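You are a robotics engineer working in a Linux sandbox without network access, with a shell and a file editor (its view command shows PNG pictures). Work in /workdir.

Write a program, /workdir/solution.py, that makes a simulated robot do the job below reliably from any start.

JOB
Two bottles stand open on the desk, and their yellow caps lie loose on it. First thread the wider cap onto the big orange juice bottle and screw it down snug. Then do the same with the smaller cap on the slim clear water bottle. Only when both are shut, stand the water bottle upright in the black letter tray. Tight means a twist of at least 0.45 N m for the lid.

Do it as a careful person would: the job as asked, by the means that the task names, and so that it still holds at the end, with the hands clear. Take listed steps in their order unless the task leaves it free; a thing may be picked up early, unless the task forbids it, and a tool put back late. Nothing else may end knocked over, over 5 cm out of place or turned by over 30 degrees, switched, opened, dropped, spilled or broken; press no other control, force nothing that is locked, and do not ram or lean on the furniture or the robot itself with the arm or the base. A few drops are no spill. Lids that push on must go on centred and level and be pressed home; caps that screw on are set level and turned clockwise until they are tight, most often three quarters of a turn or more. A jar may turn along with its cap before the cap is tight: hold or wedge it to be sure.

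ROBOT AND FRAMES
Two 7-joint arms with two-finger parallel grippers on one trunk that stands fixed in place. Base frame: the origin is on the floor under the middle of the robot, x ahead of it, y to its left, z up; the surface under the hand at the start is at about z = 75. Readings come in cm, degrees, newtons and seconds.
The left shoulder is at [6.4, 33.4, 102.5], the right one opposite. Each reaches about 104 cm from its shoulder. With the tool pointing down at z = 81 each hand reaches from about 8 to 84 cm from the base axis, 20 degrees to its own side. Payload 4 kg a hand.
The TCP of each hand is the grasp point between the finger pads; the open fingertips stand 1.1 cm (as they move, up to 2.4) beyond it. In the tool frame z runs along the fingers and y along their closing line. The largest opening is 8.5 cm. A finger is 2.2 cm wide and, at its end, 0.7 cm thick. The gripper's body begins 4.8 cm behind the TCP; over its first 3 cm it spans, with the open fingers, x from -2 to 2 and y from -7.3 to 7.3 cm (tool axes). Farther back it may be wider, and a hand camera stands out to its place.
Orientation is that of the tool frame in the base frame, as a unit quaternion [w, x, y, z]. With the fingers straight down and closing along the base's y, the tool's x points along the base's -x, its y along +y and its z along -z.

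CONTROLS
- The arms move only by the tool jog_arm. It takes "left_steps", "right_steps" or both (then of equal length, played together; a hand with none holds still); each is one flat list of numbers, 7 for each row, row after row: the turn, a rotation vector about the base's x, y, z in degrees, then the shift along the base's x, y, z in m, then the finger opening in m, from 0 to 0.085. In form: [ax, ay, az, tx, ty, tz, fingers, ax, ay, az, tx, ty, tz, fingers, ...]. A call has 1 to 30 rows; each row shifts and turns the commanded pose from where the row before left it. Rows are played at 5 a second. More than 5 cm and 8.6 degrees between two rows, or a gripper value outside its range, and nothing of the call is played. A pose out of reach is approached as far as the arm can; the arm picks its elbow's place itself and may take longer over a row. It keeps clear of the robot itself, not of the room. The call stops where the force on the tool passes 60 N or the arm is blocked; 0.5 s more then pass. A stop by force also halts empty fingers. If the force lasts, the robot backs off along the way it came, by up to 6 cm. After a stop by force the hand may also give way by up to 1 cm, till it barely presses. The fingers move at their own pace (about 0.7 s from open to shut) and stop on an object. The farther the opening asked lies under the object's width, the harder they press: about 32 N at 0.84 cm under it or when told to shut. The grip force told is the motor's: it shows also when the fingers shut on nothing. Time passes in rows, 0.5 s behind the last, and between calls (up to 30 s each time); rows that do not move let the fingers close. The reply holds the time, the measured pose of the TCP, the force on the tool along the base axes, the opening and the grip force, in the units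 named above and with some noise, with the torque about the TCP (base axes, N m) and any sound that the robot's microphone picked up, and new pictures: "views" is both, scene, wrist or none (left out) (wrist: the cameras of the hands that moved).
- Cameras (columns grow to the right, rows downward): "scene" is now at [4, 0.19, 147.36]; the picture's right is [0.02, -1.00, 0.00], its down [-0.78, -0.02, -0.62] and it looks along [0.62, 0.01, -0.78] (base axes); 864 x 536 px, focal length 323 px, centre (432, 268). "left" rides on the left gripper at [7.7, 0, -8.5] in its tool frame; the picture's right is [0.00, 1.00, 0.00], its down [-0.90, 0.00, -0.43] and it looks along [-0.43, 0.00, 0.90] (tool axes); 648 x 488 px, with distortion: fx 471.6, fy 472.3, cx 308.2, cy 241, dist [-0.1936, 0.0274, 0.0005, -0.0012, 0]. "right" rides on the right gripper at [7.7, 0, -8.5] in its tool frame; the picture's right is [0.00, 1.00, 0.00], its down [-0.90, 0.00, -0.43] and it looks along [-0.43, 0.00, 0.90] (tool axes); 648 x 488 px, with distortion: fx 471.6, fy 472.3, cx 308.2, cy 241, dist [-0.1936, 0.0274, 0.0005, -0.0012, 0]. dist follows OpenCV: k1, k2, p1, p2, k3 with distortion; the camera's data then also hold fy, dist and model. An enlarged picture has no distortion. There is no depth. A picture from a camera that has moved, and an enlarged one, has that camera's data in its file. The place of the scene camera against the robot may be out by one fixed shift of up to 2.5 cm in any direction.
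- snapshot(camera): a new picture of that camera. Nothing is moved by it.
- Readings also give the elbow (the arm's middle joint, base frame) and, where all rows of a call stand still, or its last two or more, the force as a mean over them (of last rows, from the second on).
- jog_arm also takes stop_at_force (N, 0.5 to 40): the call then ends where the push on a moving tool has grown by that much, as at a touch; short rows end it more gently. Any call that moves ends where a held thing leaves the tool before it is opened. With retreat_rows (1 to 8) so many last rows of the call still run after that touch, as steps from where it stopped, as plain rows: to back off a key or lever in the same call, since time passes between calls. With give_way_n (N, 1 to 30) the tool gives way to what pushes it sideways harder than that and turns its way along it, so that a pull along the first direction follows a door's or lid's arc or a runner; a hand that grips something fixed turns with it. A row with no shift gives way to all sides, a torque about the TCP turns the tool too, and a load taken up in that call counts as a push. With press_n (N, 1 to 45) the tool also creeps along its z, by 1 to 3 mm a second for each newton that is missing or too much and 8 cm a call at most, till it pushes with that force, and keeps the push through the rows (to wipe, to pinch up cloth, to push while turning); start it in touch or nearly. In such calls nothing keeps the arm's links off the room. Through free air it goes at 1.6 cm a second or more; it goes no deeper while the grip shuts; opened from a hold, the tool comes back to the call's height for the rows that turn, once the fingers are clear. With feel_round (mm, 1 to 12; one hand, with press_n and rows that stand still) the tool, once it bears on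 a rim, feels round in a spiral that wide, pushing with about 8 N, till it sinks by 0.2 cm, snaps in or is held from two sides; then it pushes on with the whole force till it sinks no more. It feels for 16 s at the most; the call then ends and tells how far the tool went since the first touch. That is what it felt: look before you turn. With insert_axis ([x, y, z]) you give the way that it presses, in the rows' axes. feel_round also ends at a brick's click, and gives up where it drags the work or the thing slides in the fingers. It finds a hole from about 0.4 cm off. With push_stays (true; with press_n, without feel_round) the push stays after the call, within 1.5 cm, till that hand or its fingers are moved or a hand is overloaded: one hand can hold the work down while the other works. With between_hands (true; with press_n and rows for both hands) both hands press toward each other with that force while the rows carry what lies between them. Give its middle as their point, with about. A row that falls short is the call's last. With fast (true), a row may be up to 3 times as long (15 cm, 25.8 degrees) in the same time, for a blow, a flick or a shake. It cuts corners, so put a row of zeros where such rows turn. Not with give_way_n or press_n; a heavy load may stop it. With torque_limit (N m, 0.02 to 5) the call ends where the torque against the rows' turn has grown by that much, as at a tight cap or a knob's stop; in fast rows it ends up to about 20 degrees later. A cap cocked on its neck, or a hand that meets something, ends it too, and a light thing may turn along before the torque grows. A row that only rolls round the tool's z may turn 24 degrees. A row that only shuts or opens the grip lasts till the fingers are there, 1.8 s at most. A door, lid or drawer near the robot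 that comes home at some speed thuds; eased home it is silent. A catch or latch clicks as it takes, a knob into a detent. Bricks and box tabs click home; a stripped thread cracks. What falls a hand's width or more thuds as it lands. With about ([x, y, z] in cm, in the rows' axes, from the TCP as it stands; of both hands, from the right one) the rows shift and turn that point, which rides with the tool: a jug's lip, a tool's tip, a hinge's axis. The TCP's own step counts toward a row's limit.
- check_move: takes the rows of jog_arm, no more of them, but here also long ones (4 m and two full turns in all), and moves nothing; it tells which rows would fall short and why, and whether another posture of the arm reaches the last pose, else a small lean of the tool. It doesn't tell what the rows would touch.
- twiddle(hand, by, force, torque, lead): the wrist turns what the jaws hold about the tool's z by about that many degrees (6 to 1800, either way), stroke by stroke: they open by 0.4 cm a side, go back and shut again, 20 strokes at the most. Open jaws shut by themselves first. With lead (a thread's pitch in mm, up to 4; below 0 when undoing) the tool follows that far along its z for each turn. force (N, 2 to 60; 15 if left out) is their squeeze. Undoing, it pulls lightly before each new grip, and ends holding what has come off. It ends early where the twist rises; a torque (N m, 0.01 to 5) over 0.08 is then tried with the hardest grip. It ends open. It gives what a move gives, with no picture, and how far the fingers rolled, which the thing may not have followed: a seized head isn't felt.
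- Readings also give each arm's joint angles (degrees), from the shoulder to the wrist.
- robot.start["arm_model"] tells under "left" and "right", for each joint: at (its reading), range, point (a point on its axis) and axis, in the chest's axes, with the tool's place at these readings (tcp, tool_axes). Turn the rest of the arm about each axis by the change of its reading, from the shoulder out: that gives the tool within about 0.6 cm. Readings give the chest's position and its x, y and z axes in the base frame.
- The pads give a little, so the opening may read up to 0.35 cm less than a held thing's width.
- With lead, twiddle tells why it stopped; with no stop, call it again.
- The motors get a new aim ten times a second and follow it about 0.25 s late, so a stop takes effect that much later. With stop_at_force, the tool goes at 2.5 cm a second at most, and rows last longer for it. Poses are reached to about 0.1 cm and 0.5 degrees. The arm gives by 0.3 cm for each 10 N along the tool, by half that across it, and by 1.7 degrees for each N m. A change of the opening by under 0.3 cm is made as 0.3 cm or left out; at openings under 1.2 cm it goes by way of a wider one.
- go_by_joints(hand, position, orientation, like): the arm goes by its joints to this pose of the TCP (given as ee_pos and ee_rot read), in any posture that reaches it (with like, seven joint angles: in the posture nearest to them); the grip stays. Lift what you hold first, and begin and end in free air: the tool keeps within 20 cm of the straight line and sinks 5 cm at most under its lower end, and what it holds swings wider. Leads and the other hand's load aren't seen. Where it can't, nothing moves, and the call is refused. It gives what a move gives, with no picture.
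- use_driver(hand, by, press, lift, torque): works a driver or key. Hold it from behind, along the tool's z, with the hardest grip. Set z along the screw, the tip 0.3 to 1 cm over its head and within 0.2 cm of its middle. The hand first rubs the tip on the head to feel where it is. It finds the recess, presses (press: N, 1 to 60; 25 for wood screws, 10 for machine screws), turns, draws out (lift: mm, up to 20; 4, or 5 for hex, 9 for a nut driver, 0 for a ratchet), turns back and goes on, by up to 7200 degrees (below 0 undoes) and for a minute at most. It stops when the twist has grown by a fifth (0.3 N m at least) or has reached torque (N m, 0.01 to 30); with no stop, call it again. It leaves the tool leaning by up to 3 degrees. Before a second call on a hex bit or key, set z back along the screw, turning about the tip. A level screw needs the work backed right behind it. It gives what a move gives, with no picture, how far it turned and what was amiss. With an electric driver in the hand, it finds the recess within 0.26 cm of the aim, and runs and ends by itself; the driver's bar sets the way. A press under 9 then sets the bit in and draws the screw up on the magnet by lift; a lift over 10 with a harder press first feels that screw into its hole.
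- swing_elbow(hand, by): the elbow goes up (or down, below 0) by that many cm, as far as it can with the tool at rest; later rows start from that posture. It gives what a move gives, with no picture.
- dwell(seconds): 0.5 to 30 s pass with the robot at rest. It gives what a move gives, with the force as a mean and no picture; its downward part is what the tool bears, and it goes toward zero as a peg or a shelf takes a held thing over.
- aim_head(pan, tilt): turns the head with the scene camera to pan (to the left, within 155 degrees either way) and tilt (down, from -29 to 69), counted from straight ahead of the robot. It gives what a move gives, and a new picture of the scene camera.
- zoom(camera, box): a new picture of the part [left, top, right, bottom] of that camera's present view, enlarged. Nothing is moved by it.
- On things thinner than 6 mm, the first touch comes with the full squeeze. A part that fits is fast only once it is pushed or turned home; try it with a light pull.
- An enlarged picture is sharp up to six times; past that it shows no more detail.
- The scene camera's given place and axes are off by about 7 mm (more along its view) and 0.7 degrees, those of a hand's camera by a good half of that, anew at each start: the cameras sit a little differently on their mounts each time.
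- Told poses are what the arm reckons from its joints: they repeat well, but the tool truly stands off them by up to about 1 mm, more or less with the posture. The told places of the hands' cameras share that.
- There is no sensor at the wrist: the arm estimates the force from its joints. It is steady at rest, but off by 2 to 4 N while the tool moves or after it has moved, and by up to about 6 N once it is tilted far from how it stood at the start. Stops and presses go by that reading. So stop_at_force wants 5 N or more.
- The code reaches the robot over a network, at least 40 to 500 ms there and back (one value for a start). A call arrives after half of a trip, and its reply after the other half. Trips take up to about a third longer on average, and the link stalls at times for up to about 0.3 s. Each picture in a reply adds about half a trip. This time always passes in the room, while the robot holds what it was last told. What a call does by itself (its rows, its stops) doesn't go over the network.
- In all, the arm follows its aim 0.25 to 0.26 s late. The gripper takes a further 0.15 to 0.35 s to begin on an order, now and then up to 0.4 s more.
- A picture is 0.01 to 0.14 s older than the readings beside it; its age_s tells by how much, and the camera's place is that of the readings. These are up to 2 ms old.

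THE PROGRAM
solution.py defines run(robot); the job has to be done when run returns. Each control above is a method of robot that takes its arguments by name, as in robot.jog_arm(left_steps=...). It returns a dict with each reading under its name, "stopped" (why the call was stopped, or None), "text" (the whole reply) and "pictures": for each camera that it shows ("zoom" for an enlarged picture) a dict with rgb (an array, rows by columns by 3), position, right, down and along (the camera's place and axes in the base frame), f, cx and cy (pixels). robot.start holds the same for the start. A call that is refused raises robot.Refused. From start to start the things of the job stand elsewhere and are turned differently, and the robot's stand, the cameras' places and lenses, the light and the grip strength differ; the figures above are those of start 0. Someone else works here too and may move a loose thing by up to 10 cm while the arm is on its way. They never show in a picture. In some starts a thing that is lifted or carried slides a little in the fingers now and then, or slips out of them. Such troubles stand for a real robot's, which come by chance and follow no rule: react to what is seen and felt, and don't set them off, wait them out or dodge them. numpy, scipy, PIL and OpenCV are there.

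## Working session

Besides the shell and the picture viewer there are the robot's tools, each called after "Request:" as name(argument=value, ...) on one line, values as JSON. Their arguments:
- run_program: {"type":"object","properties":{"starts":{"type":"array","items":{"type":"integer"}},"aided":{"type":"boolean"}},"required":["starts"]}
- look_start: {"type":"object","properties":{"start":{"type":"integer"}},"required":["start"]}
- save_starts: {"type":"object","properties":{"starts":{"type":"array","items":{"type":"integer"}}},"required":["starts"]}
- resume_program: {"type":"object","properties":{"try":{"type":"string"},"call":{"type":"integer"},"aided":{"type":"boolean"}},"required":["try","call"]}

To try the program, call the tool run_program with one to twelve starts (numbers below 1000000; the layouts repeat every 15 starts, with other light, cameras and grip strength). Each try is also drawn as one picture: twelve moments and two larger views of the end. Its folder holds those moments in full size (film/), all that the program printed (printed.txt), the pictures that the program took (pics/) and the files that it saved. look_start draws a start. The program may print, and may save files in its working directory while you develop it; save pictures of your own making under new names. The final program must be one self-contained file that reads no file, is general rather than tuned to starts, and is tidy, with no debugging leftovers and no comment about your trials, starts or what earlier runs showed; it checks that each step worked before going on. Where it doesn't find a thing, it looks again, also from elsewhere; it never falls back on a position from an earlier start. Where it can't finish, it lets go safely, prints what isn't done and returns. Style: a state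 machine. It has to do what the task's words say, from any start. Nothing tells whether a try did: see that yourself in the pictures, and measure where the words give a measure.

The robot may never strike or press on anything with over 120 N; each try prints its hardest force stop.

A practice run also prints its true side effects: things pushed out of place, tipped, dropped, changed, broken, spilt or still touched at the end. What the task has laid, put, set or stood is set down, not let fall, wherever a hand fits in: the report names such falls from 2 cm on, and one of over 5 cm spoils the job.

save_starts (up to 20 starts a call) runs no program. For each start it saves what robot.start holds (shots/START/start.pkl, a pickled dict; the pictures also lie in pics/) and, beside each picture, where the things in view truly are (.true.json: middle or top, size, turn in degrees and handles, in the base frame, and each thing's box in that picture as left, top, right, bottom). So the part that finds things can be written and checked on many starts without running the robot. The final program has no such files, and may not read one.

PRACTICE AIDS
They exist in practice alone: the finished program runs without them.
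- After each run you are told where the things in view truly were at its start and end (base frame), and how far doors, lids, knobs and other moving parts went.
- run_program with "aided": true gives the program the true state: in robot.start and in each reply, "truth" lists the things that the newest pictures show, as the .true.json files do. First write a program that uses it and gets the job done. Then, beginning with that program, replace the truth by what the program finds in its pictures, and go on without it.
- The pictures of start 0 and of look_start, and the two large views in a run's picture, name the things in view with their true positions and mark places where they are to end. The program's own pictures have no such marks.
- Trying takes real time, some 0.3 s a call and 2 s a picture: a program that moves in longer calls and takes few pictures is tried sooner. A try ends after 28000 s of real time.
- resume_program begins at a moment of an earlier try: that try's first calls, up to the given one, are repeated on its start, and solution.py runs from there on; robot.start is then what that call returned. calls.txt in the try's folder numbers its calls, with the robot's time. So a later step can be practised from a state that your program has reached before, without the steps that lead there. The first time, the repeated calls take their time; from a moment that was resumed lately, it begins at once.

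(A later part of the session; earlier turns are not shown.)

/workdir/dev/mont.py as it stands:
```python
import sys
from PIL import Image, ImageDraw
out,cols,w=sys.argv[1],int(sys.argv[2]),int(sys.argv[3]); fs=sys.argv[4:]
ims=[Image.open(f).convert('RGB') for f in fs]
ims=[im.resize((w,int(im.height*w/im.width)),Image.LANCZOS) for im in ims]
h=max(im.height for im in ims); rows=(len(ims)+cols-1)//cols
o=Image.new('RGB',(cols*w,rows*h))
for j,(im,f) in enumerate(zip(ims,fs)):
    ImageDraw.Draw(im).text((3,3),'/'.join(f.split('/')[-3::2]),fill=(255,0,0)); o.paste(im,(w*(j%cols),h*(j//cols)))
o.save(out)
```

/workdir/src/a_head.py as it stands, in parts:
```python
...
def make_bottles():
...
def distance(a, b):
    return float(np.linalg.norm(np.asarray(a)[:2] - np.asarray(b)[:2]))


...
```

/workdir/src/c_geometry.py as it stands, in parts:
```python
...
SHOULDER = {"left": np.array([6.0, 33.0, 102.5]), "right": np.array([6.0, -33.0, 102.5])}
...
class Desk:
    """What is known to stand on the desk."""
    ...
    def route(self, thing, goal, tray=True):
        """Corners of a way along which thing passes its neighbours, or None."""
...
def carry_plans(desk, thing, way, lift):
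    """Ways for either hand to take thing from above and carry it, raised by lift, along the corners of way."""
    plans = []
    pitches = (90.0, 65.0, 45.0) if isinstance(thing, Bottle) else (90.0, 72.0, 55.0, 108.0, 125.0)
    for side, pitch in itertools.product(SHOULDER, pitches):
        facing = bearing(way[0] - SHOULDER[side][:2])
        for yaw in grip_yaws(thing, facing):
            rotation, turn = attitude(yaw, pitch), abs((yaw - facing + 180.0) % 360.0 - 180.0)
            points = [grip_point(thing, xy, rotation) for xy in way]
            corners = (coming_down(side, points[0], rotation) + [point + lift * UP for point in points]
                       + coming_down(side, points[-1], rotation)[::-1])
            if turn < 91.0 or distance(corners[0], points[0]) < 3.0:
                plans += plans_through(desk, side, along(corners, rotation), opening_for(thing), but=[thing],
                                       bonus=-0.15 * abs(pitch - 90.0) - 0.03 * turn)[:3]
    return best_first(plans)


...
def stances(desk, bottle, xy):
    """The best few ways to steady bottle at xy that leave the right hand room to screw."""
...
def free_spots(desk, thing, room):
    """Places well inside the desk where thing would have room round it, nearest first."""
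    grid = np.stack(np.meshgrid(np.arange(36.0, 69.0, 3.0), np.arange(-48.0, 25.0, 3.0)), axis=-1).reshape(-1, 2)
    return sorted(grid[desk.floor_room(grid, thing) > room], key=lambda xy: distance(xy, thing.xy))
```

```bash
cd /workdir && sed -n 270,530p src/e_job.py
```

```text
        hand.set_opening(0.0)
        if not hand.holds(bottle.cap):
            raise Trouble(f"the fingers missed the {bottle.cap.name}")
        return idle

    def free_hands(self):
        """Puts back what the hands carry, lets go of what they hold and takes them up into free air."""
        for arm in (self.right, self.left):
            if arm.load is not None and arm.gap < arm.load.width - 1.0:
                arm.load, arm.way_out = None, []
            if arm is self.left and self.unloaded_force is not None:
                force, self.unloaded_force = max(self.unloaded_force, 1.0), None
                arm.rest(12, press_n=float(force), insert_axis=[0, 0, -1])
            if arm.load is None and (arm.way_out or arm.opening == 0.0):
                arm.set_opening(OPEN if arm.way_out else min(arm.gap + 2.2, OPEN))
            arm.back_out()
            if arm.opening < OPEN:
                arm.set_opening(OPEN)

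    def ways_to_cap(self, cap_xy, holder_joints):
        holder = body("left", holder_joints, self.bottle.hold_gap[1])
        return pick_yaws(self.desk, self.bottle.cap, cap_xy, self.bottle.xy, holder)

    def stances_for_cap(self, cap_xy, least):
        """Those of the best stances that leave the right hand at least so many ways to a cap at cap_xy."""
        return (plan for plan in self.stance[:5] if len(self.ways_to_cap(cap_xy, plan.joints[-1])) >= least)

    def done_with(self, bottle, twist):
        print(f"The {bottle.cap.name} is on the {bottle.name}, tightened with {twist:.2f} N m.")
        bottle.tight = True
        return self.let_go

    def in_tray(self):
        return self.water.xy is not None and self.desk.outside_tray(self.water.xy) < -self.water.radius

    # -- states

    def survey(self):
        """Finds all things: roughly from the head, then each from close by."""
        self.park(self.left, self.right)
        self.scan()
        unsure, sweep = self.sought(), list(SWEEP)
        while unsure:
            placed = [thing for thing in unsure if thing.xy is not None]
            if placed:
                thing = min(placed, key=lambda other: other.xy[1])
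                expected = thing.xy
                self.look_at(expected, unsure)
                if thing in unsure and thing.xy is expected:
                    thing.xy = None
            elif sweep:
                self.look_at(np.array(sweep.pop(0)), unsure, TRAVEL_HEIGHT + 10.0)
            else:
                raise Trouble(f"the {unsure[0].name} isn't to be found")
        return self.choose

    def choose(self):
        """Picks the next piece of work."""
        if self.water.tight:
            if self.juice_home is not None and self.desk.floor_room(self.juice_home, self.juice) > 0.0:
                return self.put_back
            return self.finish if self.in_tray() else self.stow
        self.bottle = bottle = self.water if self.juice.tight else self.juice
        self.stance = stances(self.desk, bottle, bottle.xy)
        if self.cramped or not self.stance:
            return self.bring_near
        if bottle.capped:
            return self.steady
        if bottle.cap.lie is not Lie.UPRIGHT:
            return self.turn_cap_over if tumble_plans(self.desk, bottle.cap, bottle.cap.xy) else self.lay_out_cap
        with_cap = list(self.stances_for_cap(bottle.cap.xy, 4))
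        if not with_cap:
            return self.lay_out_cap
        self.stance = with_cap
        return self.steady

    def bring_near(self):
        self.move_aside(self.bottle, self.bottle.xy, 10.0 if self.cramped else 4.0)
        self.cramped = False
        return self.choose

    def lay_out_cap(self):
        """Lays the cap where it can be worked with, or else clears the nearest bottle away from it."""
        cap = self.bottle.cap
        spots = (spot for spot in free_spots(self.desk, cap, 9.0)[:100] if distance(spot, cap.xy) > 3.0
                 and any(self.stances_for_cap(spot, 12) if cap.lie is Lie.UPRIGHT else tumble_plans(self.desk, cap, spot)))
        for spot in itertools.islice(spots, 4):
            way = self.desk.route(cap, spot)
            for lift in (LOW_LIFT, PASSING_HEIGHT - DESK - CAP_GRIP) if way else ():
                if carry_plans(self.desk, cap, way, lift):
                    self.carry(cap, spot, lift)
                    return self.choose
        nearest = min(self.juice, self.water, key=lambda bottle: distance(bottle.xy, cap.xy))
        if distance(nearest.xy, cap.xy) > 20.0:
            raise Trouble(f"the {cap.name} can't be reached")
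        self.move_aside(nearest, cap.xy, 22.0)
        return self.choose

    def turn_cap_over(self):
        """Tips a cap that has fallen open side up onto its edge, and one on its edge onto the end that may be open."""
        cap = self.bottle.cap
        arm, plan = self.start(tumble_plans(self.desk, cap, cap.xy))
        self.pick_up(arm, cap, plan.pose[1])
        tipped = Rotation.from_rotvec(TUMBLE[cap.lie] * at_height(heading(plan.yaw + 90.0), 0.0), degrees=True)
        rotation = tipped.as_matrix() @ plan.pose[1]
        point = grip_point(cap, cap.xy, rotation)
        arm.move(point + LOW_LIFT * UP, rotation)
        self.set_down(arm, cap, point[2])
        cap.open_side = plan.yaw if cap.lie is Lie.UPTURNED else None
        self.free_hands()
        return self.survey

    def steady(self):
        """The left hand takes the bottle by its shoulder, guided by the right hand's camera."""
        bottle, holder, hand = self.bottle, self.left, self.right
        self.start(capper_plans(self.desk, bottle, bottle.xy, holder_spheres(self.stance[0].joints[-1])))
        hand.set_opening(opening_for(bottle.cap))
        bottle.xy = self.sight(hand.view(), bottle, 2.5)
        self.pinpoint(bottle, 2.0)
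        capper = body("right", hand.joints, hand.gap)
        _, plan = self.launch([plan for plan in self.stance
                               if room_between(holder_spheres(plan.joints[-1]), capper)[0] > 0.3])
        for point in hold_way(bottle, bottle.xy, plan.yaw)[1:]:
            holder.go_in(point, plan.pose[1], exact=point[2] == bottle.hold_height)
            self.sight(hand.view(), bottle, 1.2)
        holder.set_opening(bottle.hold_gap[1])
        if holder.gap > bottle.hold_gap[1] + 0.2:
            raise Trouble(f"the hand is too low on the {bottle.name}")
        self.grip_shoulder()
        if holder.gap < bottle.hold_gap[0]:
            raise Trouble(f"the hand missed the {bottle.name}")
        if bottle.thin_width and holder.gap < bottle.thin_width - SAFE_DENT / 2.0:
            bottle.soft_yaw = plan.yaw
            return self.let_go
        self.bear_down(14.0 if bottle is self.juice else 20.0)
        self.pinpoint(bottle, 2.0)
        return self.return_to_cap if bottle.capped else self.fetch_cap

    def fetch_cap(self):
        cap, hand = self.bottle.cap, self.right
        self.pinpoint(cap, 14.0)
        yaws = self.ways_to_cap(cap.xy, self.left.joints)
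        if not yaws:
            raise Trouble(f"the {cap.name} can't be reached")
        rotation = attitude(yaws[0])
        point = grip_point(cap, cap.xy, rotation)
        hand.roll_to(yaws[0])
        hand.move(at_height(point, PASSING_HEIGHT), rotation)
        hand.move(point + 6.0 * UP, rotation, stop_at_force=WARY)
        self.sight(hand.view(), cap, 1.2)
        hand.move(point + 3.0 * UP, rotation, exact=True)
        self.take(hand, cap, point)
        self.cap_as_taken = self.cap_in_hand()
        hand.move(at_height(point, PASSING_HEIGHT), pace=3.0)
        return self.seat_cap

    def seat_cap(self):
        """Sets the cap level on the neck and, if it lands on the rim, feels it into place."""
        bottle, hand = self.bottle, self.right
        hand.way_out.append(partial(hand.roll_to, hand.yaw))
        hand.wind_to(np.clip(hand.joints[6], -90.0, 90.0))
        hand.go_in(at_height(bottle.xy, PASSING_HEIGHT), pace=3.0)
        hand.wind_to(130.0)
        slide = self.slide_of_cap()
        seated = bottle.seat + CAP_GRIP - slide
        hand.go_in(at_height(bottle.xy, seated + 2.0), attitude(hand.yaw), pace=1.5, exact=True)
        hand.lower(seated - 0.8)
        if hand.position[2] > seated - 0.7:
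            hand.rest(6, press_n=8)
        landed = hand.position[2]
        if landed > seated + 0.25:
            hand.rest(10, press_n=10, feel_round=5)
        leeway = 0.8 if landed - hand.position[2] > 0.5 else 0.35
        if not (hand.holds(bottle.cap) and -0.7 < hand.position[2] - seated < leeway):
            raise Trouble(f"the {bottle.cap.name} doesn't sit on the neck")
        hand.load, hand.way_out = None, []
        bottle.wear_cap()
        if abs(slide) > 0.15:
            self.take_new_grip()
        return self.screw_down

    def return_to_cap(self):
        """Takes up a cap again that was left on its neck."""
        bottle, hand = self.bottle, self.right
        hand.wind_to(130.0)
        self.grasp(hand, bottle.cap, at_height(bottle.xy, bottle.seat + CAP_GRIP - 0.1))
        return self.screw_down

    def screw_down(self):
        """Turns the cap clockwise under a light push till it begins to bite."""
        hand = self.right
        twists = [hand.twist]
        for _ in range(12):
            if hand.joints[6] < -105.0:
                self.take_new_grip()
            stopped = hand.play([(-8.0 * UP, STILL)] * 7, press_n=8, torque_limit=0.3)
            twists.append(hand.nudge(press_n=8) if stopped else hand.twist)
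            if twists[-1] > np.median(twists[:-1]) + (0.15 if stopped else 0.35):
                return self.tighten
        raise Trouble(f"the {self.bottle.cap.name} doesn't catch the thread")

    def tighten(self):
        """Turns on by a few degrees at a time, under a push that helps the bottle to stay, till the twist is there."""
        bottle, hand = self.bottle, self.right
        firm = []
        for _ in range(4):
            idle, twists = self.take_new_grip(), []
            for _ in range(10):
                twists.append(hand.nudge(press_n=10) - idle)
                if twists[-1] >= TIGHT:
                    firm = sorted(firm + twists[-1:])
                if len(firm) >= bottle.firm_steps or len(firm) >= 2 and firm[-2] >= SNUG:
                    return self.done_with(bottle, firm[-2])
            if max(twists) < 0.2:
                return self.screw_down
        if len(firm) < 2:
            raise Trouble(f"the {bottle.cap.name} doesn't get tight")
        return self.done_with(bottle, firm[-2])

    def let_go(self):
        self.free_hands()
        return self.choose

    def put_back(self):
        self.carry(self.juice, self.juice_home, LOW_LIFT)
        self.juice_home = None
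        return self.choose

    def stow(self):
        """Stands the water bottle in the middle of the tray; the survey then shows whether it stands there."""
        self.park(self.left, self.right)
        self.locate_tray()
        if self.desk.tray_xy is None:
            raise Trouble("the tray isn't to be found")
        self.carry(self.water, self.desk.tray_xy, TRAY_RIM + LOW_LIFT - DESK, TRAY_FLOOR)
        return self.survey

    def finish(self):
        self.park(self.left, self.right)
        print("Both bottles are shut, and the water bottle stands in the tray.")

    def recover(self):
        self.free_hands()
        return self.survey

    def give_up(self):
        for step in (self.free_hands, self.free_hands, partial(self.park, self.left, self.right)):
            try:
                step()
            except (Trouble, self.rig.robot.Refused) as trouble:
                print(f"give_up: {trouble}")
        undone = [f"the {bottle.name} isn't shut tight" for bottle in (self.juice, self.water) if not bottle.tight]
        if not self.in_tray():
            undone.append("the water bottle doesn't stand in the tray")
        if self.juice_home is not None:
            undone.append("the juice bottle isn't back in its place")
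        print("Not done: " + ("; ".join(undone) or "the last check") + ".")


def run(robot):
    Job(robot).run()
```

```bash
cd /workdir && cat src/b_vision.py; cat dev/spy.py; cat dev/grips.py; ls dev
```

```text
# ---------------------------------------------------------------- seeing

COMPASS = np.array([heading(angle) for angle in range(0, 360, 10)])


def white_balance(rgb):
    """Channel gains that turn the mostly grey room grey."""
    pixels = rgb[::4, ::4].reshape(-1, 3).astype(np.float32) + 1.0
    pixels = pixels[pixels[:, 1] >= np.percentile(pixels[:, 1], 40)]
    return (1.0 / np.median(pixels / pixels[:, 1:2], axis=0)).astype(np.float32)


@dataclass
class Sighting:
    xy: np.ndarray
    radius: float
    support: float
    axis: float = None   # the bearing of the axis of a cap that stands on its edge


class View:
    """One picture with its camera's data."""

    def __init__(self, picture, gains):
        self.data = picture
        self.origin = np.asarray(picture["position"], float)
        self.axes = np.array([picture["right"], picture["down"], picture["along"]], float)
        self.height, self.width = picture["rgb"].shape[:2]
        self.rgb = picture["rgb"].astype(np.float32) * gains
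        red, green, blue = cv2.split(cv2.GaussianBlur(self.rgb, (0, 0), 0.8))
        not_orange = (green - blue) - 0.55 * (red - blue)
        not_green = (red - blue) - 0.75 * (green - blue)
        self.yellow = np.clip(np.minimum(5.0 * not_orange, 2.5 * not_green) / (red + 25.0), 0.0, 0.8)

    def project(self, points):
        """Pixel places of points; those that the lens can't show land far outside."""
        local = (np.asarray(points, float) - self.origin) @ self.axes.T
        depth = np.maximum(local[..., 2], 1e-3)
        x, y = local[..., 0] / depth, local[..., 1] / depth
        r2 = x * x + y * y
        if self.data.get("dist") is not None:
            k1, k2, p1, p2, k3 = self.data["dist"]
            radial = 1.0 + r2 * (k1 + r2 * (k2 + r2 * k3))
            x, y = (x * radial + 2 * p1 * x * y + p2 * (r2 + 2 * x * x),
                    y * radial + 2 * p2 * x * y + p1 * (r2 + 2 * y * y))
        pixels = np.stack([self.data["f"] * x + self.data["cx"],
                           self.data.get("fy", self.data["f"]) * y + self.data["cy"]], axis=-1)
        pixels[(local[..., 2] < 1.0) | (r2 > 4.0)] = -1e4
        return pixels

    def inside(self, pixels, margin=0.0):
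        return ((pixels[..., 0] >= margin) & (pixels[..., 0] <= self.width - 1 - margin)
                & (pixels[..., 1] >= margin) & (pixels[..., 1] <= self.height - 1 - margin))

    def sample(self, image, points):
        """Values of image at a two-dimensional array of points."""
        pixels = self.project(points).astype(np.float32)
        return cv2.remap(image, pixels[..., 0], pixels[..., 1], cv2.INTER_LINEAR)

    def measure(self, mark, xy):
        """Fits the outline of a yellow cylinder that stands about at xy.

        A ring's far side shows only through the glass, which bends it, so that side is left out.
        A cap may seem a little taller or flatter than it is without that telling on its radius.
        """
        facing = bearing(self.origin[:2] - xy)
        round_it = np.radians(np.linspace(-102.0, 102.0, 48) if mark.hollow else np.arange(-180.0, 180.0, 5.0))
        normals = np.stack([np.cos(round_it + math.radians(facing)), np.sin(round_it + math.radians(facing))], axis=1)
        slant = 0.0 if mark.hollow else distance(self.origin, xy) / max(self.origin[2] - mark.high, 1.0)
        design = np.column_stack([normals, np.ones(len(normals)), slant * np.abs(np.cos(round_it))])
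        xy, radius, support = np.array(xy, float), mark.radius, 0.0
        pixel = np.linalg.norm(self.origin - at_height(xy, mark.high)) / self.data["f"]
        blur = max(0.04, 0.7 * pixel)
        for span in np.array([0.7, 0.45, 0.3, 0.3]) + 0.2 * min(slant, 3.0):
            offsets = np.arange(-span - 0.2, span + 0.2, 0.02)
            near_side = ((self.origin[:2] - xy - radius * normals) * normals).sum(axis=1) > 0
            points = np.empty((len(normals), len(offsets), 3))
            points[..., :2] = xy + normals[:, None] * (radius + offsets)[None, :, None]
            points[..., 2] = np.where(near_side, mark.low, mark.high)[:, None]
            rays = cv2.GaussianBlur(self.sample(self.yellow, points), (0, 0), blur / 0.02, sigmaY=0.7)
            outermost = np.maximum.accumulate(rays[:, ::-1], axis=1)[:, ::-1]
            fall = -np.gradient(outermost, axis=1) * (np.abs(offsets) <= span)
            edge = offsets[fall.argmax(axis=1)]
            drop = fall.max(axis=1) * 2.5 * blur / 0.02
            seen = (drop > 0.05) & self.inside(self.project(points[:, -1]))
            if seen.sum() < 14:
                return Sighting(xy, radius, 0.0)
            weight = strength = seen * np.minimum(drop, 0.25)
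            for scale in (0.3, 0.15, 0.08, 0.05, 0.05):
                normal_matrix = design.T @ (design * weight[:, None]) + np.diag([1e-3, 1e-3, 0.02, 0.05])
                step = np.linalg.solve(normal_matrix, design.T @ (weight * edge))
                misfit = edge - design @ step
                weight = strength / (1.0 + (misfit / max(scale * (1.0 + 0.5 * slant), 0.5 * pixel)) ** 2) ** 2
            xy, radius = xy + step[:2], radius + step[2]
            support = float(np.mean(seen & (np.abs(misfit) < max(0.1 if mark.hollow else 0.14 + 0.05 * slant, pixel))))
        if mark.hollow:
            xy = xy + (radius - mark.radius) * heading(facing)
        return Sighting(xy, radius, support)

    def candidates(self, mark, area):
        """Places within area where the picture is yellow about as mark would make it, likeliest first."""
        cell = 0.15
        xs, ys = np.meshgrid(np.arange(*area[:2], cell), np.arange(*area[2:], cell), indexing="ij")
        plane = np.stack([xs, ys, np.full_like(xs, 0.35 * mark.low + 0.65 * mark.high)], axis=-1)
        top_view = np.minimum(self.sample(self.yellow, plane) / 0.3, 1.0)
        span = np.arange(-24, 25) * cell
        rim = np.hypot(*np.meshgrid(span, span)) - mark.radius
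        body, around = rim < 0.0, (rim > 0.6) & (rim < 1.3)
        if mark.hollow:
            top_view = cv2.morphologyEx(top_view, cv2.MORPH_TOPHAT, np.ones((7, 7), np.uint8))
            body, around = (rim > -0.4) & (rim < 0.15), around | (rim < -0.85)
        score = cv2.filter2D(top_view, -1, (body / body.sum() - around / around.sum()).astype(np.float32))
        for _ in range(8):
            peak = np.unravel_index(score.argmax(), score.shape)
            if score[peak] < (0.07 if mark.hollow else 0.3):
                return
            yield plane[peak][:2]
            score[np.hypot(xs - xs[peak], ys - ys[peak]) < 2.0] = 0.0

    def find(self, mark, near=None, within=14.0):
        """The best sighting of mark, on the whole desk or round a place, or None."""
        area = SEARCH_AREA if near is None else np.repeat(near, 2) + within * np.array([-1.0, 1.0, -1.0, 1.0])
        for xy in itertools.chain([] if near is None else [near], self.candidates(mark, area)):
            sighting = self.measure(mark, xy)
            if self.matches(mark, sighting, 0.11 if near is None else 0.15):
                return sighting
        return None

    def filled(self, mark, xy):
        """The share of yellow well inside the outline of mark."""
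        span = np.linspace(-0.5, 0.5, 9) * mark.radius
        inner = np.stack(np.meshgrid(xy[0] + span, xy[1] + span, [mark.low, mark.high]), axis=-1).reshape(9, -1, 3)
        return float(np.minimum(self.sample(self.yellow, inner) / 0.2, 1.0).mean())

    def matches(self, mark, sighting, leeway):
        """Whether a fitted outline has the size of mark, and is hollow or filled like it."""
        return (sighting.support >= 0.6 and abs(sighting.radius / mark.radius - 1.0) < leeway
                and (self.filled(mark, sighting.xy) < 0.55) == mark.hollow)

    def lie(self, mark, sighting):
        """How a cap lies, seen from above: open side up, it is much darker within its rim than on it."""
        if sighting.axis is not None:
            return Lie.ON_EDGE
        shares = np.linspace(0.55, 1.1, 12)
        rings = sighting.xy + mark.radius * shares[:, None, None] * COMPASS
        red = self.sample(self.rgb[..., 0], np.dstack([rings, np.full(rings.shape[:2], mark.high)]))
        shade = np.median(red[shares < 0.87].min(axis=0) / (red[shares > 0.83].max(axis=0) + 1.0))
        return Lie.UPTURNED if shade < 0.72 else Lie.UPRIGHT

    def find_on_edge(self, mark, near=None):
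        """A sighting of a cap that stands on its edge, right below the camera or round a place, or None.

        Yellow patches are compared with the outlines that the cap would show at each turn of its axis.
        """
        radius, half, rounding, cell = mark.radius + 0.08, (mark.high - mark.low) / 2.0, 0.2, 0.08
        centre = at_height(self.origin if near is None else near, DESK + radius)
        span = np.arange(-22.0, 22.0, cell) if near is None else np.arange(-8.0, 8.0, cell)
        plane = centre + np.dstack(np.meshgrid(span, span, 0.0, indexing="ij"))
        patches, _ = cv2.findContours((self.sample(self.yellow, plane) > 0.15).astype(np.uint8),
                                      cv2.RETR_EXTERNAL, cv2.CHAIN_APPROX_SIMPLE)
        axes = np.arange(0.0, 180.0, 3.0)
        rims = np.array([[end * (half - rounding), *(radius - rounding) * way] for end in (-1, 1) for way in COMPASS])
        design = np.column_stack([COMPASS, np.ones(len(COMPASS))])
        for patch in patches:
            if not 3.0 * radius * half < cv2.contourArea(patch) * cell ** 2 < 8.0 * radius ** 2:
                continue
            outline = plane[patch[:, 0, 1], patch[:, 0, 0]] - self.origin
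            middle = (outline.min(axis=0) + outline.max(axis=0)) / 2.0
            rays = middle + rims @ np.swapaxes(turned("z", axes), 1, 2)
            shadows = rays[..., :2] * middle[2] / rays[..., 2:]
            excess = (outline[:, :2] @ COMPASS.T).max(axis=0) - (shadows @ COMPASS.T).max(axis=1) - rounding
            steps, misfits = np.linalg.lstsq(design, excess.T, rcond=None)[:2]
            best = misfits.argmin()
            if misfits[best] / len(COMPASS) < (0.08 if near is None else 0.12) ** 2 and abs(steps[2, best]) < 0.18:
                return Sighting((self.origin + middle)[:2] + steps[:2, best], radius, 1.0, axes[best])
        return None

    def find_tray(self):
        """Middle and turn of the dark rectangle on the light desk, or None."""
        xs, ys = np.meshgrid(np.arange(0.0, 105.0), np.arange(-80.0, 85.0), indexing="ij")
        plane = np.stack([xs, ys, np.full_like(xs, (TRAY_FLOOR + TRAY_RIM) / 2.0)], axis=-1)
        light, shown = self.sample(self.rgb.mean(axis=2), plane), self.inside(self.project(plane))
        dark = np.where(shown, np.clip(3.0 - 4.5 * light / np.percentile(light[shown], 70), 0.0, 1.0), 0.3)
        span = np.arange(-28.0, 29.0)
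        offsets = np.stack(np.meshgrid(span, span, indexing="ij"), axis=-1)
        best = (0.45, None)
        for yaw in range(0, 180, 5):
            beyond = (np.abs(offsets @ turned("z", yaw)[:2, :2]) - TRAY_HALF).max(axis=-1)
            inner, around = (beyond < 0.5) * (1.0 + (beyond > -4.0)), (beyond > 1.5) & (beyond < 5.5)
            score = cv2.filter2D(dark, -1, inner / inner.sum() - around / around.sum()) * ((xs > 24) & (xs < 82))
            peak = np.unravel_index(score.argmax(), score.shape)
            if score[peak] > best[0]:
                best = (score[peak], (plane[peak][:2], float(yaw)))
        return best[1]




# ---- dev only: log truth and calls
_run = run


class _Spy:
    def __init__(s, robot):
        s._r = robot; s.start = robot.start; s.Refused = robot.Refused; s._last = {}; s._n = 0; s._rd = robot.start
        s._log = open('log.txt', 'w'); s._note(robot.start)
        s.start = dict(s.start); s.start['pictures'] = dict(s.start.get('pictures') or {})
        for c in ('scene', 'left', 'right'):
            if c not in s.start['pictures']: s.start['pictures'][c] = robot.snapshot(camera=c)['pictures'][c]

    def _note(s, r):
        for t in r.get('truth') or []:
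            if t['name'][:5] == 'lette' and 'top' not in t: continue
            k = t['name'][:5] + (str(sorted(t['size'])[1]) if t['name'] == 'lid' else '')
            p = np.array(t.get('centre', t.get('top')), float); v = (p, t.get('yaw'), t.get('tilt'))
            o = s._last.get(k)
            if o is None or np.abs(o[0] - p).max() > 0.15 or (v[1] is not None and abs((o[1] - v[1] + 180) % 360 - 180) > 3) or (v[2] is not None and abs(o[2] - v[2]) > 1):
                s._last[k] = v; m = f"      truth #{s._n} {k} {p.tolist()} yaw {v[1]} tilt {v[2]}"
                s._log.write(m + '\n')

    def __getattr__(s, name):
        f = getattr(s._r, name)

        def g(**k):
            r = f(**k); s._n += 1
            o = {a: b for a, b in k.items() if not a.endswith('_steps')}
            hs = [h for h in ('left', 'right') if h + '_steps' in k or k.get('hand') == h]
            m = f"#{s._n} {name} {o if name != 'go_by_joints' else np.round(k['like']).tolist()}"
            if 'clock' in r:
                s._rd = r; m += f" t={r['clock']:.1f}"
                for h in hs:
                    m += f" {h} n={len(k.get(h + '_steps', [])) // 7} p={r[h + '_ee_pos']} g={r[h + '_finger_gap']}/{r[h + '_grasp_force']} F={r[h + '_wrist_force']} Tz={r[h + '_wrist_torque'][2]} q={np.round(r[h + '_joint angles']).astype(int).tolist()}"
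                for h in ('left', 'right'):
                    if h not in hs: m += f" ({h[0]} {r[h + '_ee_pos']} {r[h + '_finger_gap']} Fz={r[h + '_wrist_force'][2]} Tz={r[h + '_wrist_torque'][2]})"
                ex = [l for l in r['text'].split('\n') if l and not l.startswith(('left', 'right', 'chest', 'head', 'clock', 'truth', 'stops so far'))]
                if ex: m += ' || ' + ' | '.join(ex)[:400]
            s._log.write(m + '\n'); s._note(r); s._log.flush()
            return r
        return g


def run(robot):
    import builtins, functools
    spy = _Spy(robot)
    globals()['print'] = lambda *a: (builtins.print(*a), builtins.print('>>>', *a, file=spy._log))
    def wrap(name):
        f = getattr(Job, name)
        @functools.wraps(f)
        def g(self):
            print(f"[{self.rig.readings['clock']:.0f} s] {name}", *[t.xy.round(1) for t in self.desk.standing()] if name == 'choose' else [])
            return f(self)
        setattr(Job, name, g)
    names = list(vars(Job)); [wrap(n) for n in names[names.index('survey'):] if callable(getattr(Job, n)) and not n.startswith('_')]
    f0 = Job.slide_of_cap
    def sl(self):
        s = f0(self)
        if abs(s) > 0.1: print('SLIDE', round(s, 2))
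        return s
    Job.slide_of_cap = sl
    _run(spy)
import sys,glob,re
import numpy as np
src=''.join(open(f'/workdir/src/{n}.py').read() for n in('a_head','b_vision','c_geometry'))
exec(src)
for f in sorted(sum((glob.glob(f'/workdir/runs/{a}*/log.txt') for a in sys.argv[1:]),[])):
    L=open(f).read().split('\n')
    pos={}; state=''; pend=None
    for l in L:
        m=re.match(r'\s+truth #\d+ (water|orang) \[(.*?)\] yaw (\S+) tilt (\S+)',l)
        if m: pos[m[1]]=(np.array(eval(m[2])),int(m[4]),float(m[3]))
        if l.startswith('>>> ['): state=l.split()[3]
        m=re.match(r'#(\d+) jog_arm (.*?) t=(\S+) (left|right) n=(\d+) p=\[(.*?)\] g=(\S+)/(\S+) F=(\[.*?\]) .*?q=(\[.*?\])',l)
        if m and pos and state in('bring_near','lay_out_cap'):
            p=np.array(eval(m[6])); g=float(m[7]); F=float(m[8])
            if pend:
                print(pend,'->',g,m[9],'OUT' if g<2.4 else ''); pend=None; continue
            if m[5]=='3' and m[2]=='{}' and F>15 and 2.3<g<3.8 and 95<p[2]<97.3:
                k=min(pos,key=lambda k:np.linalg.norm(pos[k][0][:2]-p[:2]))
                R=skeleton(m[4],np.array(eval(m[10]),float))[2][0]
                d=pos[k][0][:2]-p[:2]; yaw=bearing(R[:,1])-90
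                pend=f"{f.split('/')[3]} {k} {m[4]} pitch {np.degrees(np.arcsin(-R[2,2])):.0f} ahead {d@heading(yaw):.2f} side {d@heading(yaw+90):.2f} z {p[2]} rel {(pos[k][2]-yaw)%180:.0f} tilt {pos[k][1]} {g}/{F:.0f}"
__pycache__
build.sh
bx.sh
cal.py
cal2.py
ds.py
edge.py
fails.py
grid.py
grips.py
holds.py
lib.py
mont.py
reg.py
reg2.py
reg3.py
sl.py
slides.py
spy.py
sub.py
t.py
tp.py
turns.py
tv.py
vw.py
x_capped.py
x_crush.py
x_press.py
x_slide.py
x_slip.py
```

```bash
cd /workdir && python3 dev/grips.py 032 036 037; cat dev/x_slip.py; cat dev/bx.sh
```

```text
032_start47 water left pitch 65 ahead 0.96 side 0.43 z 96.97 rel 157 tilt 0 2.6/43 -> 2.6 [2.2, -0.9, -4.9] 
032_start48 water left pitch 65 ahead 0.42 side 0.12 z 96.93 rel 180 tilt 0 2.65/27 -> 0.0 [-0.6, -1.8, 0.8] OUT
032_start48 water left pitch 64 ahead 0.48 side 0.04 z 96.96 rel 0 tilt 0 2.65/27 -> 2.65 [0.8, -0.6, -4.1] 
032_start50 water left pitch 65 ahead 0.52 side 0.40 z 96.89 rel 70 tilt 0 2.59/28 -> 2.59 [-1.9, 1.3, -3.3] 
032_start51 water right pitch 65 ahead 0.44 side -0.03 z 96.94 rel 152 tilt 0 2.65/34 -> 2.65 [1.6, -0.3, -2.4] 
032_start63 water left pitch 65 ahead 0.39 side 0.23 z 96.92 rel 180 tilt 0 2.64/41 -> 2.64 [-0.4, -0.1, -5.3] 
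036_start33 water left pitch 65 ahead 0.64 side -0.13 z 96.98 rel 180 tilt 0 2.6/35 -> 2.6 [1.1, 0.4, -4.7] 
036_start47 water left pitch 65 ahead 0.94 side 0.45 z 97.05 rel 157 tilt 0 2.6/43 -> 2.6 [0.6, -0.4, -4.5] 
036_start62 water left pitch 65 ahead 0.28 side -0.00 z 96.87 rel 7 tilt 0 2.65/25 -> 0.0 [-1.7, 0.3, -1.2] OUT
036_start62 water left pitch 65 ahead 0.34 side 0.06 z 96.91 rel 159 tilt 0 2.59/25 -> 2.59 [-0.7, -0.2, -6.2] 
036_start66 water right pitch 65 ahead 1.19 side -0.26 z 96.96 rel 151 tilt 0 2.6/41 -> 2.6 [-0.7, 0.7, -4.2] 
036_start67 water left pitch 64 ahead 0.46 side 0.03 z 96.94 rel 7 tilt 0 2.6/34 -> 2.6 [-0.7, -0.7, -7.2] 
036_start77 water right pitch 66 ahead 0.15 side -0.04 z 97.03 rel 99 tilt 0 2.58/42 -> 2.58 [0.2, 0.6, -4.5] 
036_start78 water left pitch 65 ahead 0.98 side -0.02 z 97.03 rel 179 tilt 0 2.6/36 -> 0.0 [-0.3, 0.6, -0.5] OUT
036_start78 water left pitch 65 ahead 1.04 side -0.07 z 96.96 rel 179 tilt 0 2.6/36 -> 2.6 [-0.9, 1.1, -6.4] 
036_start88 orang right pitch 65 ahead 1.41 side 0.02 z 96.22 rel 144 tilt 0 3.48/38 -> 3.48 [1.6, -1.7, -3.9] 
036_start88 water left pitch 65 ahead -0.13 side 0.14 z 96.9 rel 179 tilt 0 2.64/39 -> 2.64 [0.4, -0.7, -4.6] 
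036_start92 water left pitch 64 ahead 0.88 side 0.24 z 97.0 rel 156 tilt 0 2.61/41 -> 2.61 [2.8, 2.2, -4.2] 
037_start47 water left pitch 65 ahead 1.03 side 0.42 z 96.96 rel 156 tilt 0 2.6/42 -> 2.6 [1.7, -0.6, -3.8] 
037_start65 water left pitch 65 ahead -0.05 side -0.22 z 97.07 rel 70 tilt 0 2.56/40 -> 2.56 [0.5, -0.1, -4.1] 
037_start69 orang right pitch 64 ahead 0.68 side -0.12 z 96.25 rel 124 tilt 0 3.48/35 -> 3.48 [-0.5, -0.4, -3.4] 
037_start69 water left pitch 64 ahead 0.45 side 0.30 z 96.94 rel 55 tilt 0 2.59/35 -> 2.59 [-3.0, -1.3, -5.1] 
037_start71 orang right pitch 89 ahead -0.78 side -0.05 z 95.99 rel 94 tilt 0 3.57/41 -> 3.57 [-0.6, 0.9, -3.9] 
037_start73 orang left pitch 46 ahead 1.01 side -0.13 z 96.14 rel 134 tilt 0 3.43/31 -> 3.43 [-0.6, 2.5, -2.5] 
037_start74 water right pitch 65 ahead 0.47 side -0.53 z 96.93 rel 51 tilt 0 2.6/26 -> 2.6 [-1.6, -0.6, -4.9] 
037_start77 water right pitch 65 ahead 0.15 side -0.15 z 96.96 rel 98 tilt 0 2.58/42 -> 2.58 [-0.2, -0.1, -4.2] 
037_start92 water left pitch 65 ahead 0.93 side 0.33 z 96.95 rel 155 tilt 0 2.61/41 -> 2.61 [1.5, 4.0, -3.4] 



def run(robot):
    job = Job(robot)
    arm = job.left
    arm.opening = 0.0
    arm.view()
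    arm.move(arm.position + LOW_LIFT * UP, pace=1.0)
    arm.view()
    goal = np.array([62.0, -14.9, arm.position[2]])
    for p in np.linspace(arm.position, goal, 8)[1:]:
        try:
            arm.move(p, pace=0.8)
        except Trouble as e:
            print(e); break
        arm.view()
        t = [t for t in job.rig.readings['truth'] if t['name'].startswith('orang')]
        print(job.rig.readings['clock'], arm.position, arm.gap, t and (np.array(t[0]['centre']) - arm.position).round(1), t and t[0]['tilt'])
    job.rig.call('dwell', seconds=2)
#!/bin/sh
cd /workdir
cat src/a_head.py src/b_vision.py src/c_geometry.py src/d_motion.py src/e_job.py $1 dev/spy.py > solution.py
```

```bash
cd /workdir && ls runs/039_start73/pics runs/037_start73; grep -n "" runs/037_start73/log.txt | sed -n 20,60p | cut -c1-330
```

```text
runs/037_start73:
calls.txt
film
film.png
log.txt
pics
printed.txt
solution.py

runs/039_start73/pics:
036_scene.json
036_scene.png
037_left.json
037_left.png
038_right.json
038_right.png
039_left.json
039_left.png
041_left.json
041_left.png
044_left.json
044_left.png
046_left.json
046_left.png
048_left.json
048_left.png
051_left.json
051_left.png
053_left.json
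053_left.png
20:#14 go_by_joints [46.0, 9.0, 0.0, 85.0, -0.0, 86.0, 142.0] t=24.9 right n=0 p=[32.43, -5.88, 111.0] g=8.51/0.0 F=[-0.6, 2.0, -0.4] Tz=-0.08 q=[46, 9, 0, 85, 0, 86, 141] (l [30.0, 58.0, 116.01] 8.51 Fz=-0.2 Tz=0.01)
21:#15 snapshot {'camera': 'right'}
22:#16 go_by_joints [49.0, 41.0, -0.0, 41.0, 18.0, 81.0, 133.0] t=28.1 right n=0 p=[57.42, 11.58, 110.93] g=8.51/0.0 F=[1.0, 2.1, -1.2] Tz=-0.19 q=[49, 41, 1, 41, 18, 81, 133] (l [30.0, 58.01, 116.01] 8.51 Fz=-0.9 Tz=-0.03)
23:#17 snapshot {'camera': 'right'}
24:>>> [28 s] choose [79.1 -6.2] [67.9 14.6] [ 37.8 -29.1] [35.6 -4.7]
25:>>> [28 s] bring_near
26:#18 go_by_joints [70.0, -18.0, 92.0, 81.0, 18.0, 98.0, 159.0] t=33.5 right n=0 p=[30.03, -57.99, 115.99] g=8.51/0.1 F=[0.1, 1.7, 0.3] Tz=0.0 q=[65, -20, 86, 83, 20, 98, 159] (l [30.01, 58.0, 116.01] 8.51 Fz=-1.9 Tz=-0.03)
27:#19 go_by_joints [39.0, 47.0, 0.0, 41.0, 32.0, 60.0, 131.0] t=40.7 left n=0 p=[76.36, -4.94, 110.97] g=8.51/0.0 F=[-0.6, 1.0, 0.0] Tz=-0.04 q=[38, 46, -1, 41, 33, 59, 131] (r [30.06, -57.97, 116.01] 8.51 Fz=-1.6 Tz=-0.13)
28:#20 jog_arm {} t=42.0 left n=3 p=[76.36, -4.89, 111.02] g=8.51/0.1 F=[-0.5, 0.9, -0.1] Tz=-0.07 q=[38, 46, -1, 41, 33, 59, 131] (r [30.06, -57.97, 116.01] 8.51 Fz=-1.5 Tz=-0.12)
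29:#21 jog_arm {} t=43.7 left n=5 p=[77.98, -6.32, 103.45] g=8.51/0.0 F=[1.0, 0.6, 0.1] Tz=0.08 q=[39, 51, 1, 45, 35, 52, 126] (r [30.05, -57.98, 116.01] 8.51 Fz=-1.6 Tz=-0.14)
30:#22 snapshot {'camera': 'left'}
31:#23 jog_arm {'stop_at_force': 15.0} t=46.6 left n=4 p=[77.29, -6.2, 99.75] g=8.51/0.0 F=[-0.2, 0.3, 0.7] Tz=0.2 q=[40, 51, 3, 52, 36, 46, 121] (r [30.05, -57.97, 116.01] 8.51 Fz=-1.5 Tz=-0.15)
32:#24 snapshot {'camera': 'left'}
33:#25 jog_arm {} t=48.2 left n=3 p=[77.18, -6.21, 99.77] g=8.51/0.0 F=[-0.5, 1.3, -0.2] Tz=-0.05 q=[40, 51, 3, 52, 37, 46, 120] (r [30.05, -57.97, 116.01] 8.51 Fz=-1.6 Tz=-0.15)
34:#26 jog_arm {'stop_at_force': 9.0} t=52.3 left n=17 p=[77.19, -6.18, 96.11] g=8.51/0.1 F=[0.5, 0.3, 0.3] Tz=0.31 q=[41, 53, 4, 56, 38, 42, 117] (r [30.05, -57.97, 116.01] 8.51 Fz=-1.5 Tz=-0.16)
35:#27 jog_arm {} t=54.6 left n=3 p=[77.19, -6.19, 96.14] g=3.43/30.9 F=[0.1, 0.2, 0.3] Tz=0.21 q=[41, 53, 4, 56, 38, 42, 117] (r [30.05, -57.97, 116.01] 8.51 Fz=-1.5 Tz=-0.15)
36:#28 jog_arm {} t=56.7 left n=7 p=[77.18, -6.18, 98.91] g=3.43/30.8 F=[-0.6, 2.5, -2.5] Tz=-0.13 q=[40, 51, 3, 53, 37, 45, 120] (r [30.06, -57.97, 116.01] 8.51 Fz=-1.4 Tz=-0.14)
37:      truth #28 orang [78.2, -6.2, 88.2] yaw 135.0 tilt 0
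38:#29 jog_arm {} t=60.1 left n=17 p=[62.06, -14.87, 98.96] g=0.0/17.7 F=[1.1, 0.7, -2.2] Tz=0.01 q=[59, 45, 9, 66, 41, 49, 102] (r [30.05, -57.97, 116.01] 8.51 Fz=-1.4 Tz=-0.14) || stopped in row 15 (left hand): the held thing left the tool; the commanded pose is now the measured one
39:      truth #29 orang [57.5, -23.3, 79.6] yaw 146.0 tilt 88
40:>>> bring_near: stopped in row 15 (left hand): the held thing left the tool; the commanded pose is now the measured one
41:>>> [60 s] recover
42:#30 jog_arm {} t=62.0 left n=3 p=[62.06, -14.86, 98.94] g=2.2/0.2 F=[1.1, 0.5, -1.9] Tz=0.03 q=[59, 45, 9, 66, 41, 49, 102] (r [30.05, -57.97, 116.01] 8.51 Fz=-1.4 Tz=-0.14)
43:      truth #30 orang [55.2, -21.3, 79.1] yaw 144.0 tilt 90
44:#31 jog_arm {} t=63.5 left n=4 p=[62.02, -14.88, 103.47] g=2.2/0.1 F=[0.1, 0.7, 0.1] Tz=-0.1 q=[58, 43, 7, 61, 40, 54, 106] (r [30.05, -57.97, 116.01] 8.51 Fz=-1.5 Tz=-0.13)
45:#32 jog_arm {} t=65.2 left n=5 p=[62.04, -14.81, 111.06] g=2.2/0.1 F=[0.0, 2.2, -1.1] Tz=-0.24 q=[56, 41, 4, 51, 37, 64, 115] (r [30.06, -57.97, 116.01] 8.51 Fz=-1.6 Tz=-0.13)
46:#33 jog_arm {} t=67.5 left n=3 p=[62.04, -14.81, 111.03] g=8.51/0.1 F=[-0.1, 2.1, -1.1] Tz=-0.24 q=[56, 41, 4, 51, 37, 64, 115] (r [30.05, -57.97, 116.01] 8.51 Fz=-1.6 Tz=-0.13)
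47:>>> [68 s] survey
48:#34 go_by_joints [70.0, -18.0, 92.0, 81.0, 18.0, 98.0, 159.0] t=72.0 left n=0 p=[29.97, 58.02, 115.94] g=8.51/0.1 F=[0.3, 2.2, -0.7] Tz=-0.09 q=[66, -20, 86, 82, 20, 98, 159] (r [30.05, -57.98, 116.01] 8.51 Fz=-0.9 Tz=-0.15)
49:#35 snapshot {'camera': 'scene'}
50:#36 zoom {'camera': 'scene', 'box': [427, 255, 727, 441]}
51:#37 zoom {'camera': 'scene', 'box': [279, 267, 579, 453]}
52:#38 zoom {'camera': 'scene', 'box': [122, 280, 422, 466]}
53:#39 zoom {'camera': 'scene', 'box': [420, 179, 650, 322]}
54:#40 zoom {'camera': 'scene', 'box': [305, 187, 535, 329]}
55:#41 zoom {'camera': 'scene', 'box': [185, 194, 415, 337]}
56:#42 go_by_joints [10.0, -2.0, 0.0, 97.0, -0.0, 85.0, 141.0] t=79.8 right n=0 p=[35.06, -27.99, 111.01] g=8.51/0.1 F=[0.9, 1.7, 1.2] Tz=0.05 q=[19, -3, 9, 98, 0, 85, 140] (l [30.01, 57.98, 115.99] 8.51 Fz=-1.6 Tz=0.07)
57:#43 snapshot {'camera': 'right'}
58:#44 go_by_joints [33.0, 41.0, 0.0, 41.0, 18.0, 82.0, 132.0] t=83.8 right n=0 p=[67.61, -4.23, 111.04] g=8.51/0.0 F=[1.4, 2.2, -0.6] Tz=-0.21 q=[33, 41, 0, 41, 18, 82, 132] (l [30.0, 57.98, 115.99] 8.51 Fz=-0.7 Tz=-0.07)
59:#45 snapshot {'camera': 'right'}
60:#46 go_by_joints [46.0, 9.0, -0.0, 85.0, 0.0, 86.0, 142.0] t=87.1 right n=0 p=[32.4, -5.92, 110.98] g=8.51/0.1 F=[-0.2, 1.4, -0.7] Tz=-0.11 q=[45, 9, -1, 85, 0, 86, 141] (l [30.01, 57.97, 115.99] 8.51 Fz=-0.2 Tz=0.04)
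```

```bash
cd /workdir && python3 dev/mont.py /tmp/m.png 4 400 runs/039_start73/pics/0{39,41,44,46,48,51,53}_left.png && cat runs/039_start73/printed.txt | head -30
```

```text
60.3 [74.99 -7.39 98.81] 3.43 [  1.   -0.  -10.7] 0
62.7 [72.86 -8.74 98.79] 3.43 [  1.    0.  -10.8] 0
65.1 [70.71 -9.82 98.77] 3.43 [  1.    0.  -10.8] 0
67.5 [ 68.44 -11.23  98.77] 3.43 [  1.1   0.  -10.8] 0
69.9 [ 66.39 -12.42  98.81] 3.43 [  1.    0.  -10.7] 0
stopped in row 7 (left hand): the held thing left the tool; the commanded pose is now the measured one
```

View /tmp/m.png

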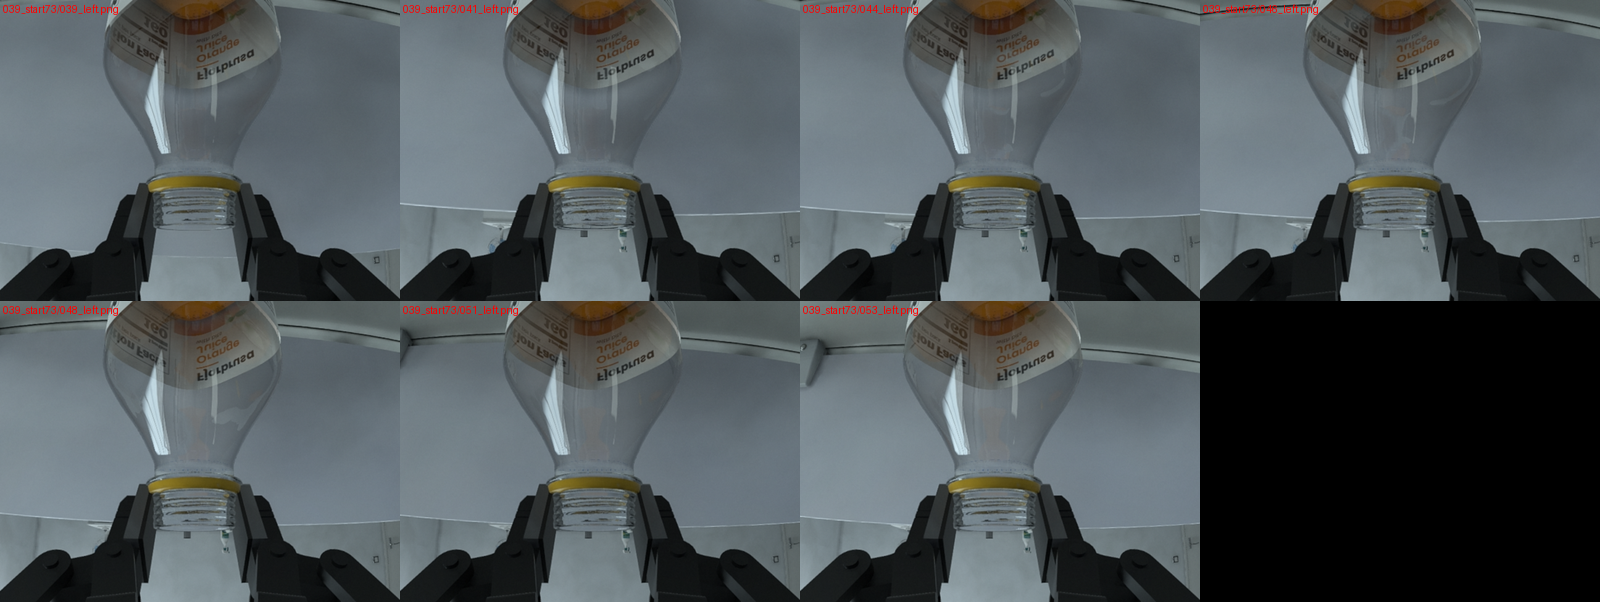

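```bash
cd /workdir && cat > /tmp/pl.py <<'E'
import sys
src=''.join(open(f'/workdir/src/{n}.py').read() for n in('a_head','b_vision','c_geometry'))
src=src.replace("pitches = (90.0, 65.0, 45.0) if","pitches = (90.0, 78.0, 65.0, 55.0, 45.0) if")
exec(src)
L={3:((59,-37),(74,5),(43,37)),5:((48,-19),(69,13),(38,30)),9:((73,-31),(69,10),(61,36)),13:((78.2,-6.2),(67,14),(37,27)),131:((79.1,-6.2),(67.9,14.6),(37,27)),2:((46,-17),(67,-1),(60,24))}
for k,(j,w,t) in L.items():
    J,W=make_bottles(); d=Desk([J,W]); J.xy=np.array(j,float); W.xy=np.array(w,float); d.tray_xy=np.array(t,float)
    for b in (J,W):
        if stances(d,b,b.xy): continue
        for spot in free_spots(d,b,7.0):
            if distance(spot,b.xy)<4 or distance(spot,SHOULDER['right'])>60 or not stances(d,b,spot): continue
            way=d.route(b,spot); P=carry_plans(d,b,way,2.7) if way else []
            if P:
                best={}
                for p in P:
                    key=(p.side,round(np.degrees(np.arcsin(-p.pose[1][2,2]))))
                    best.setdefault(key,round(p.merit,1))
                print(k,b.name,spot,round(distance(spot,b.xy),1),best); break
E
python3 /tmp/pl.py
```

```text
3 water bottle [57. -3.] 18.8 {('left', 65): np.float64(41.3), ('left', 55): np.float64(39.2), ('right', 55): np.float64(37.9), ('left', 45): np.float64(35.5), ('right', 45): np.float64(35.0), ('right', 65): np.float64(31.1)}
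5 water bottle [54.  0.] 19.8 {('left', 78): np.float64(44.0), ('left', 65): np.float64(41.2), ('left', 55): np.float64(39.1), ('right', 55): np.float64(38.3), ('left', 45): np.float64(36.8), ('right', 45): np.float64(33.7), ('right', 65): np.float64(30.3)}
9 juice bottle [ 66. -33.] 7.3 {('right', 78): np.float64(44.8), ('right', 65): np.float64(42.1), ('right', 55): np.float64(38.7), ('right', 45): np.float64(36.2)}
9 water bottle [54.  3.] 16.6 {('left', 78): np.float64(43.9), ('left', 65): np.float64(41.2), ('left', 55): np.float64(39.0), ('right', 55): np.float64(38.1), ('right', 65): np.float64(37.4), ('left', 45): np.float64(36.9), ('right', 45): np.float64(34.9)}
13 juice bottle [ 63. -15.] 17.6 {('right', 55): np.float64(37.0), ('left', 45): np.float64(37.0), ('right', 65): np.float64(34.9), ('right', 45): np.float64(34.0), ('left', 55): np.float64(32.4)}
13 water bottle [57. -3.] 19.7 {('left', 78): np.float64(43.2), ('left', 65): np.float64(41.1), ('left', 90): np.float64(40.6), ('right', 55): np.float64(39.4), ('left', 55): np.float64(39.0), ('right', 45): np.float64(36.7), ('left', 45): np.float64(36.6), ('right', 65): np.float64(34.7)}
131 juice bottle [ 63. -15.] 18.3 {('right', 55): np.float64(37.1), ('left', 45): np.float64(37.0), ('right', 45): np.float64(34.1), ('right', 65): np.float64(31.2), ('left', 55): np.float64(30.7)}
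131 water bottle [57. -3.] 20.7 {('left', 78): np.float64(43.2), ('left', 65): np.float64(41.2), ('right', 55): np.float64(39.4), ('left', 55): np.float64(39.0), ('left', 90): np.float64(37.9), ('right', 45): np.float64(37.1), ('left', 45): np.float64(36.7), ('right', 65): np.float64(29.1)}
2 water bottle [60. -9.] 10.6 {('right', 78): np.float64(41.8), ('right', 65): np.float64(41.6), ('left', 65): np.float64(41.0), ('right', 55): np.float64(38.9), ('left', 55): np.float64(38.7), ('left', 78): np.float64(38.7), ('left', 45): np.float64(36.7), ('right', 45): np.float64(36.7)}
```

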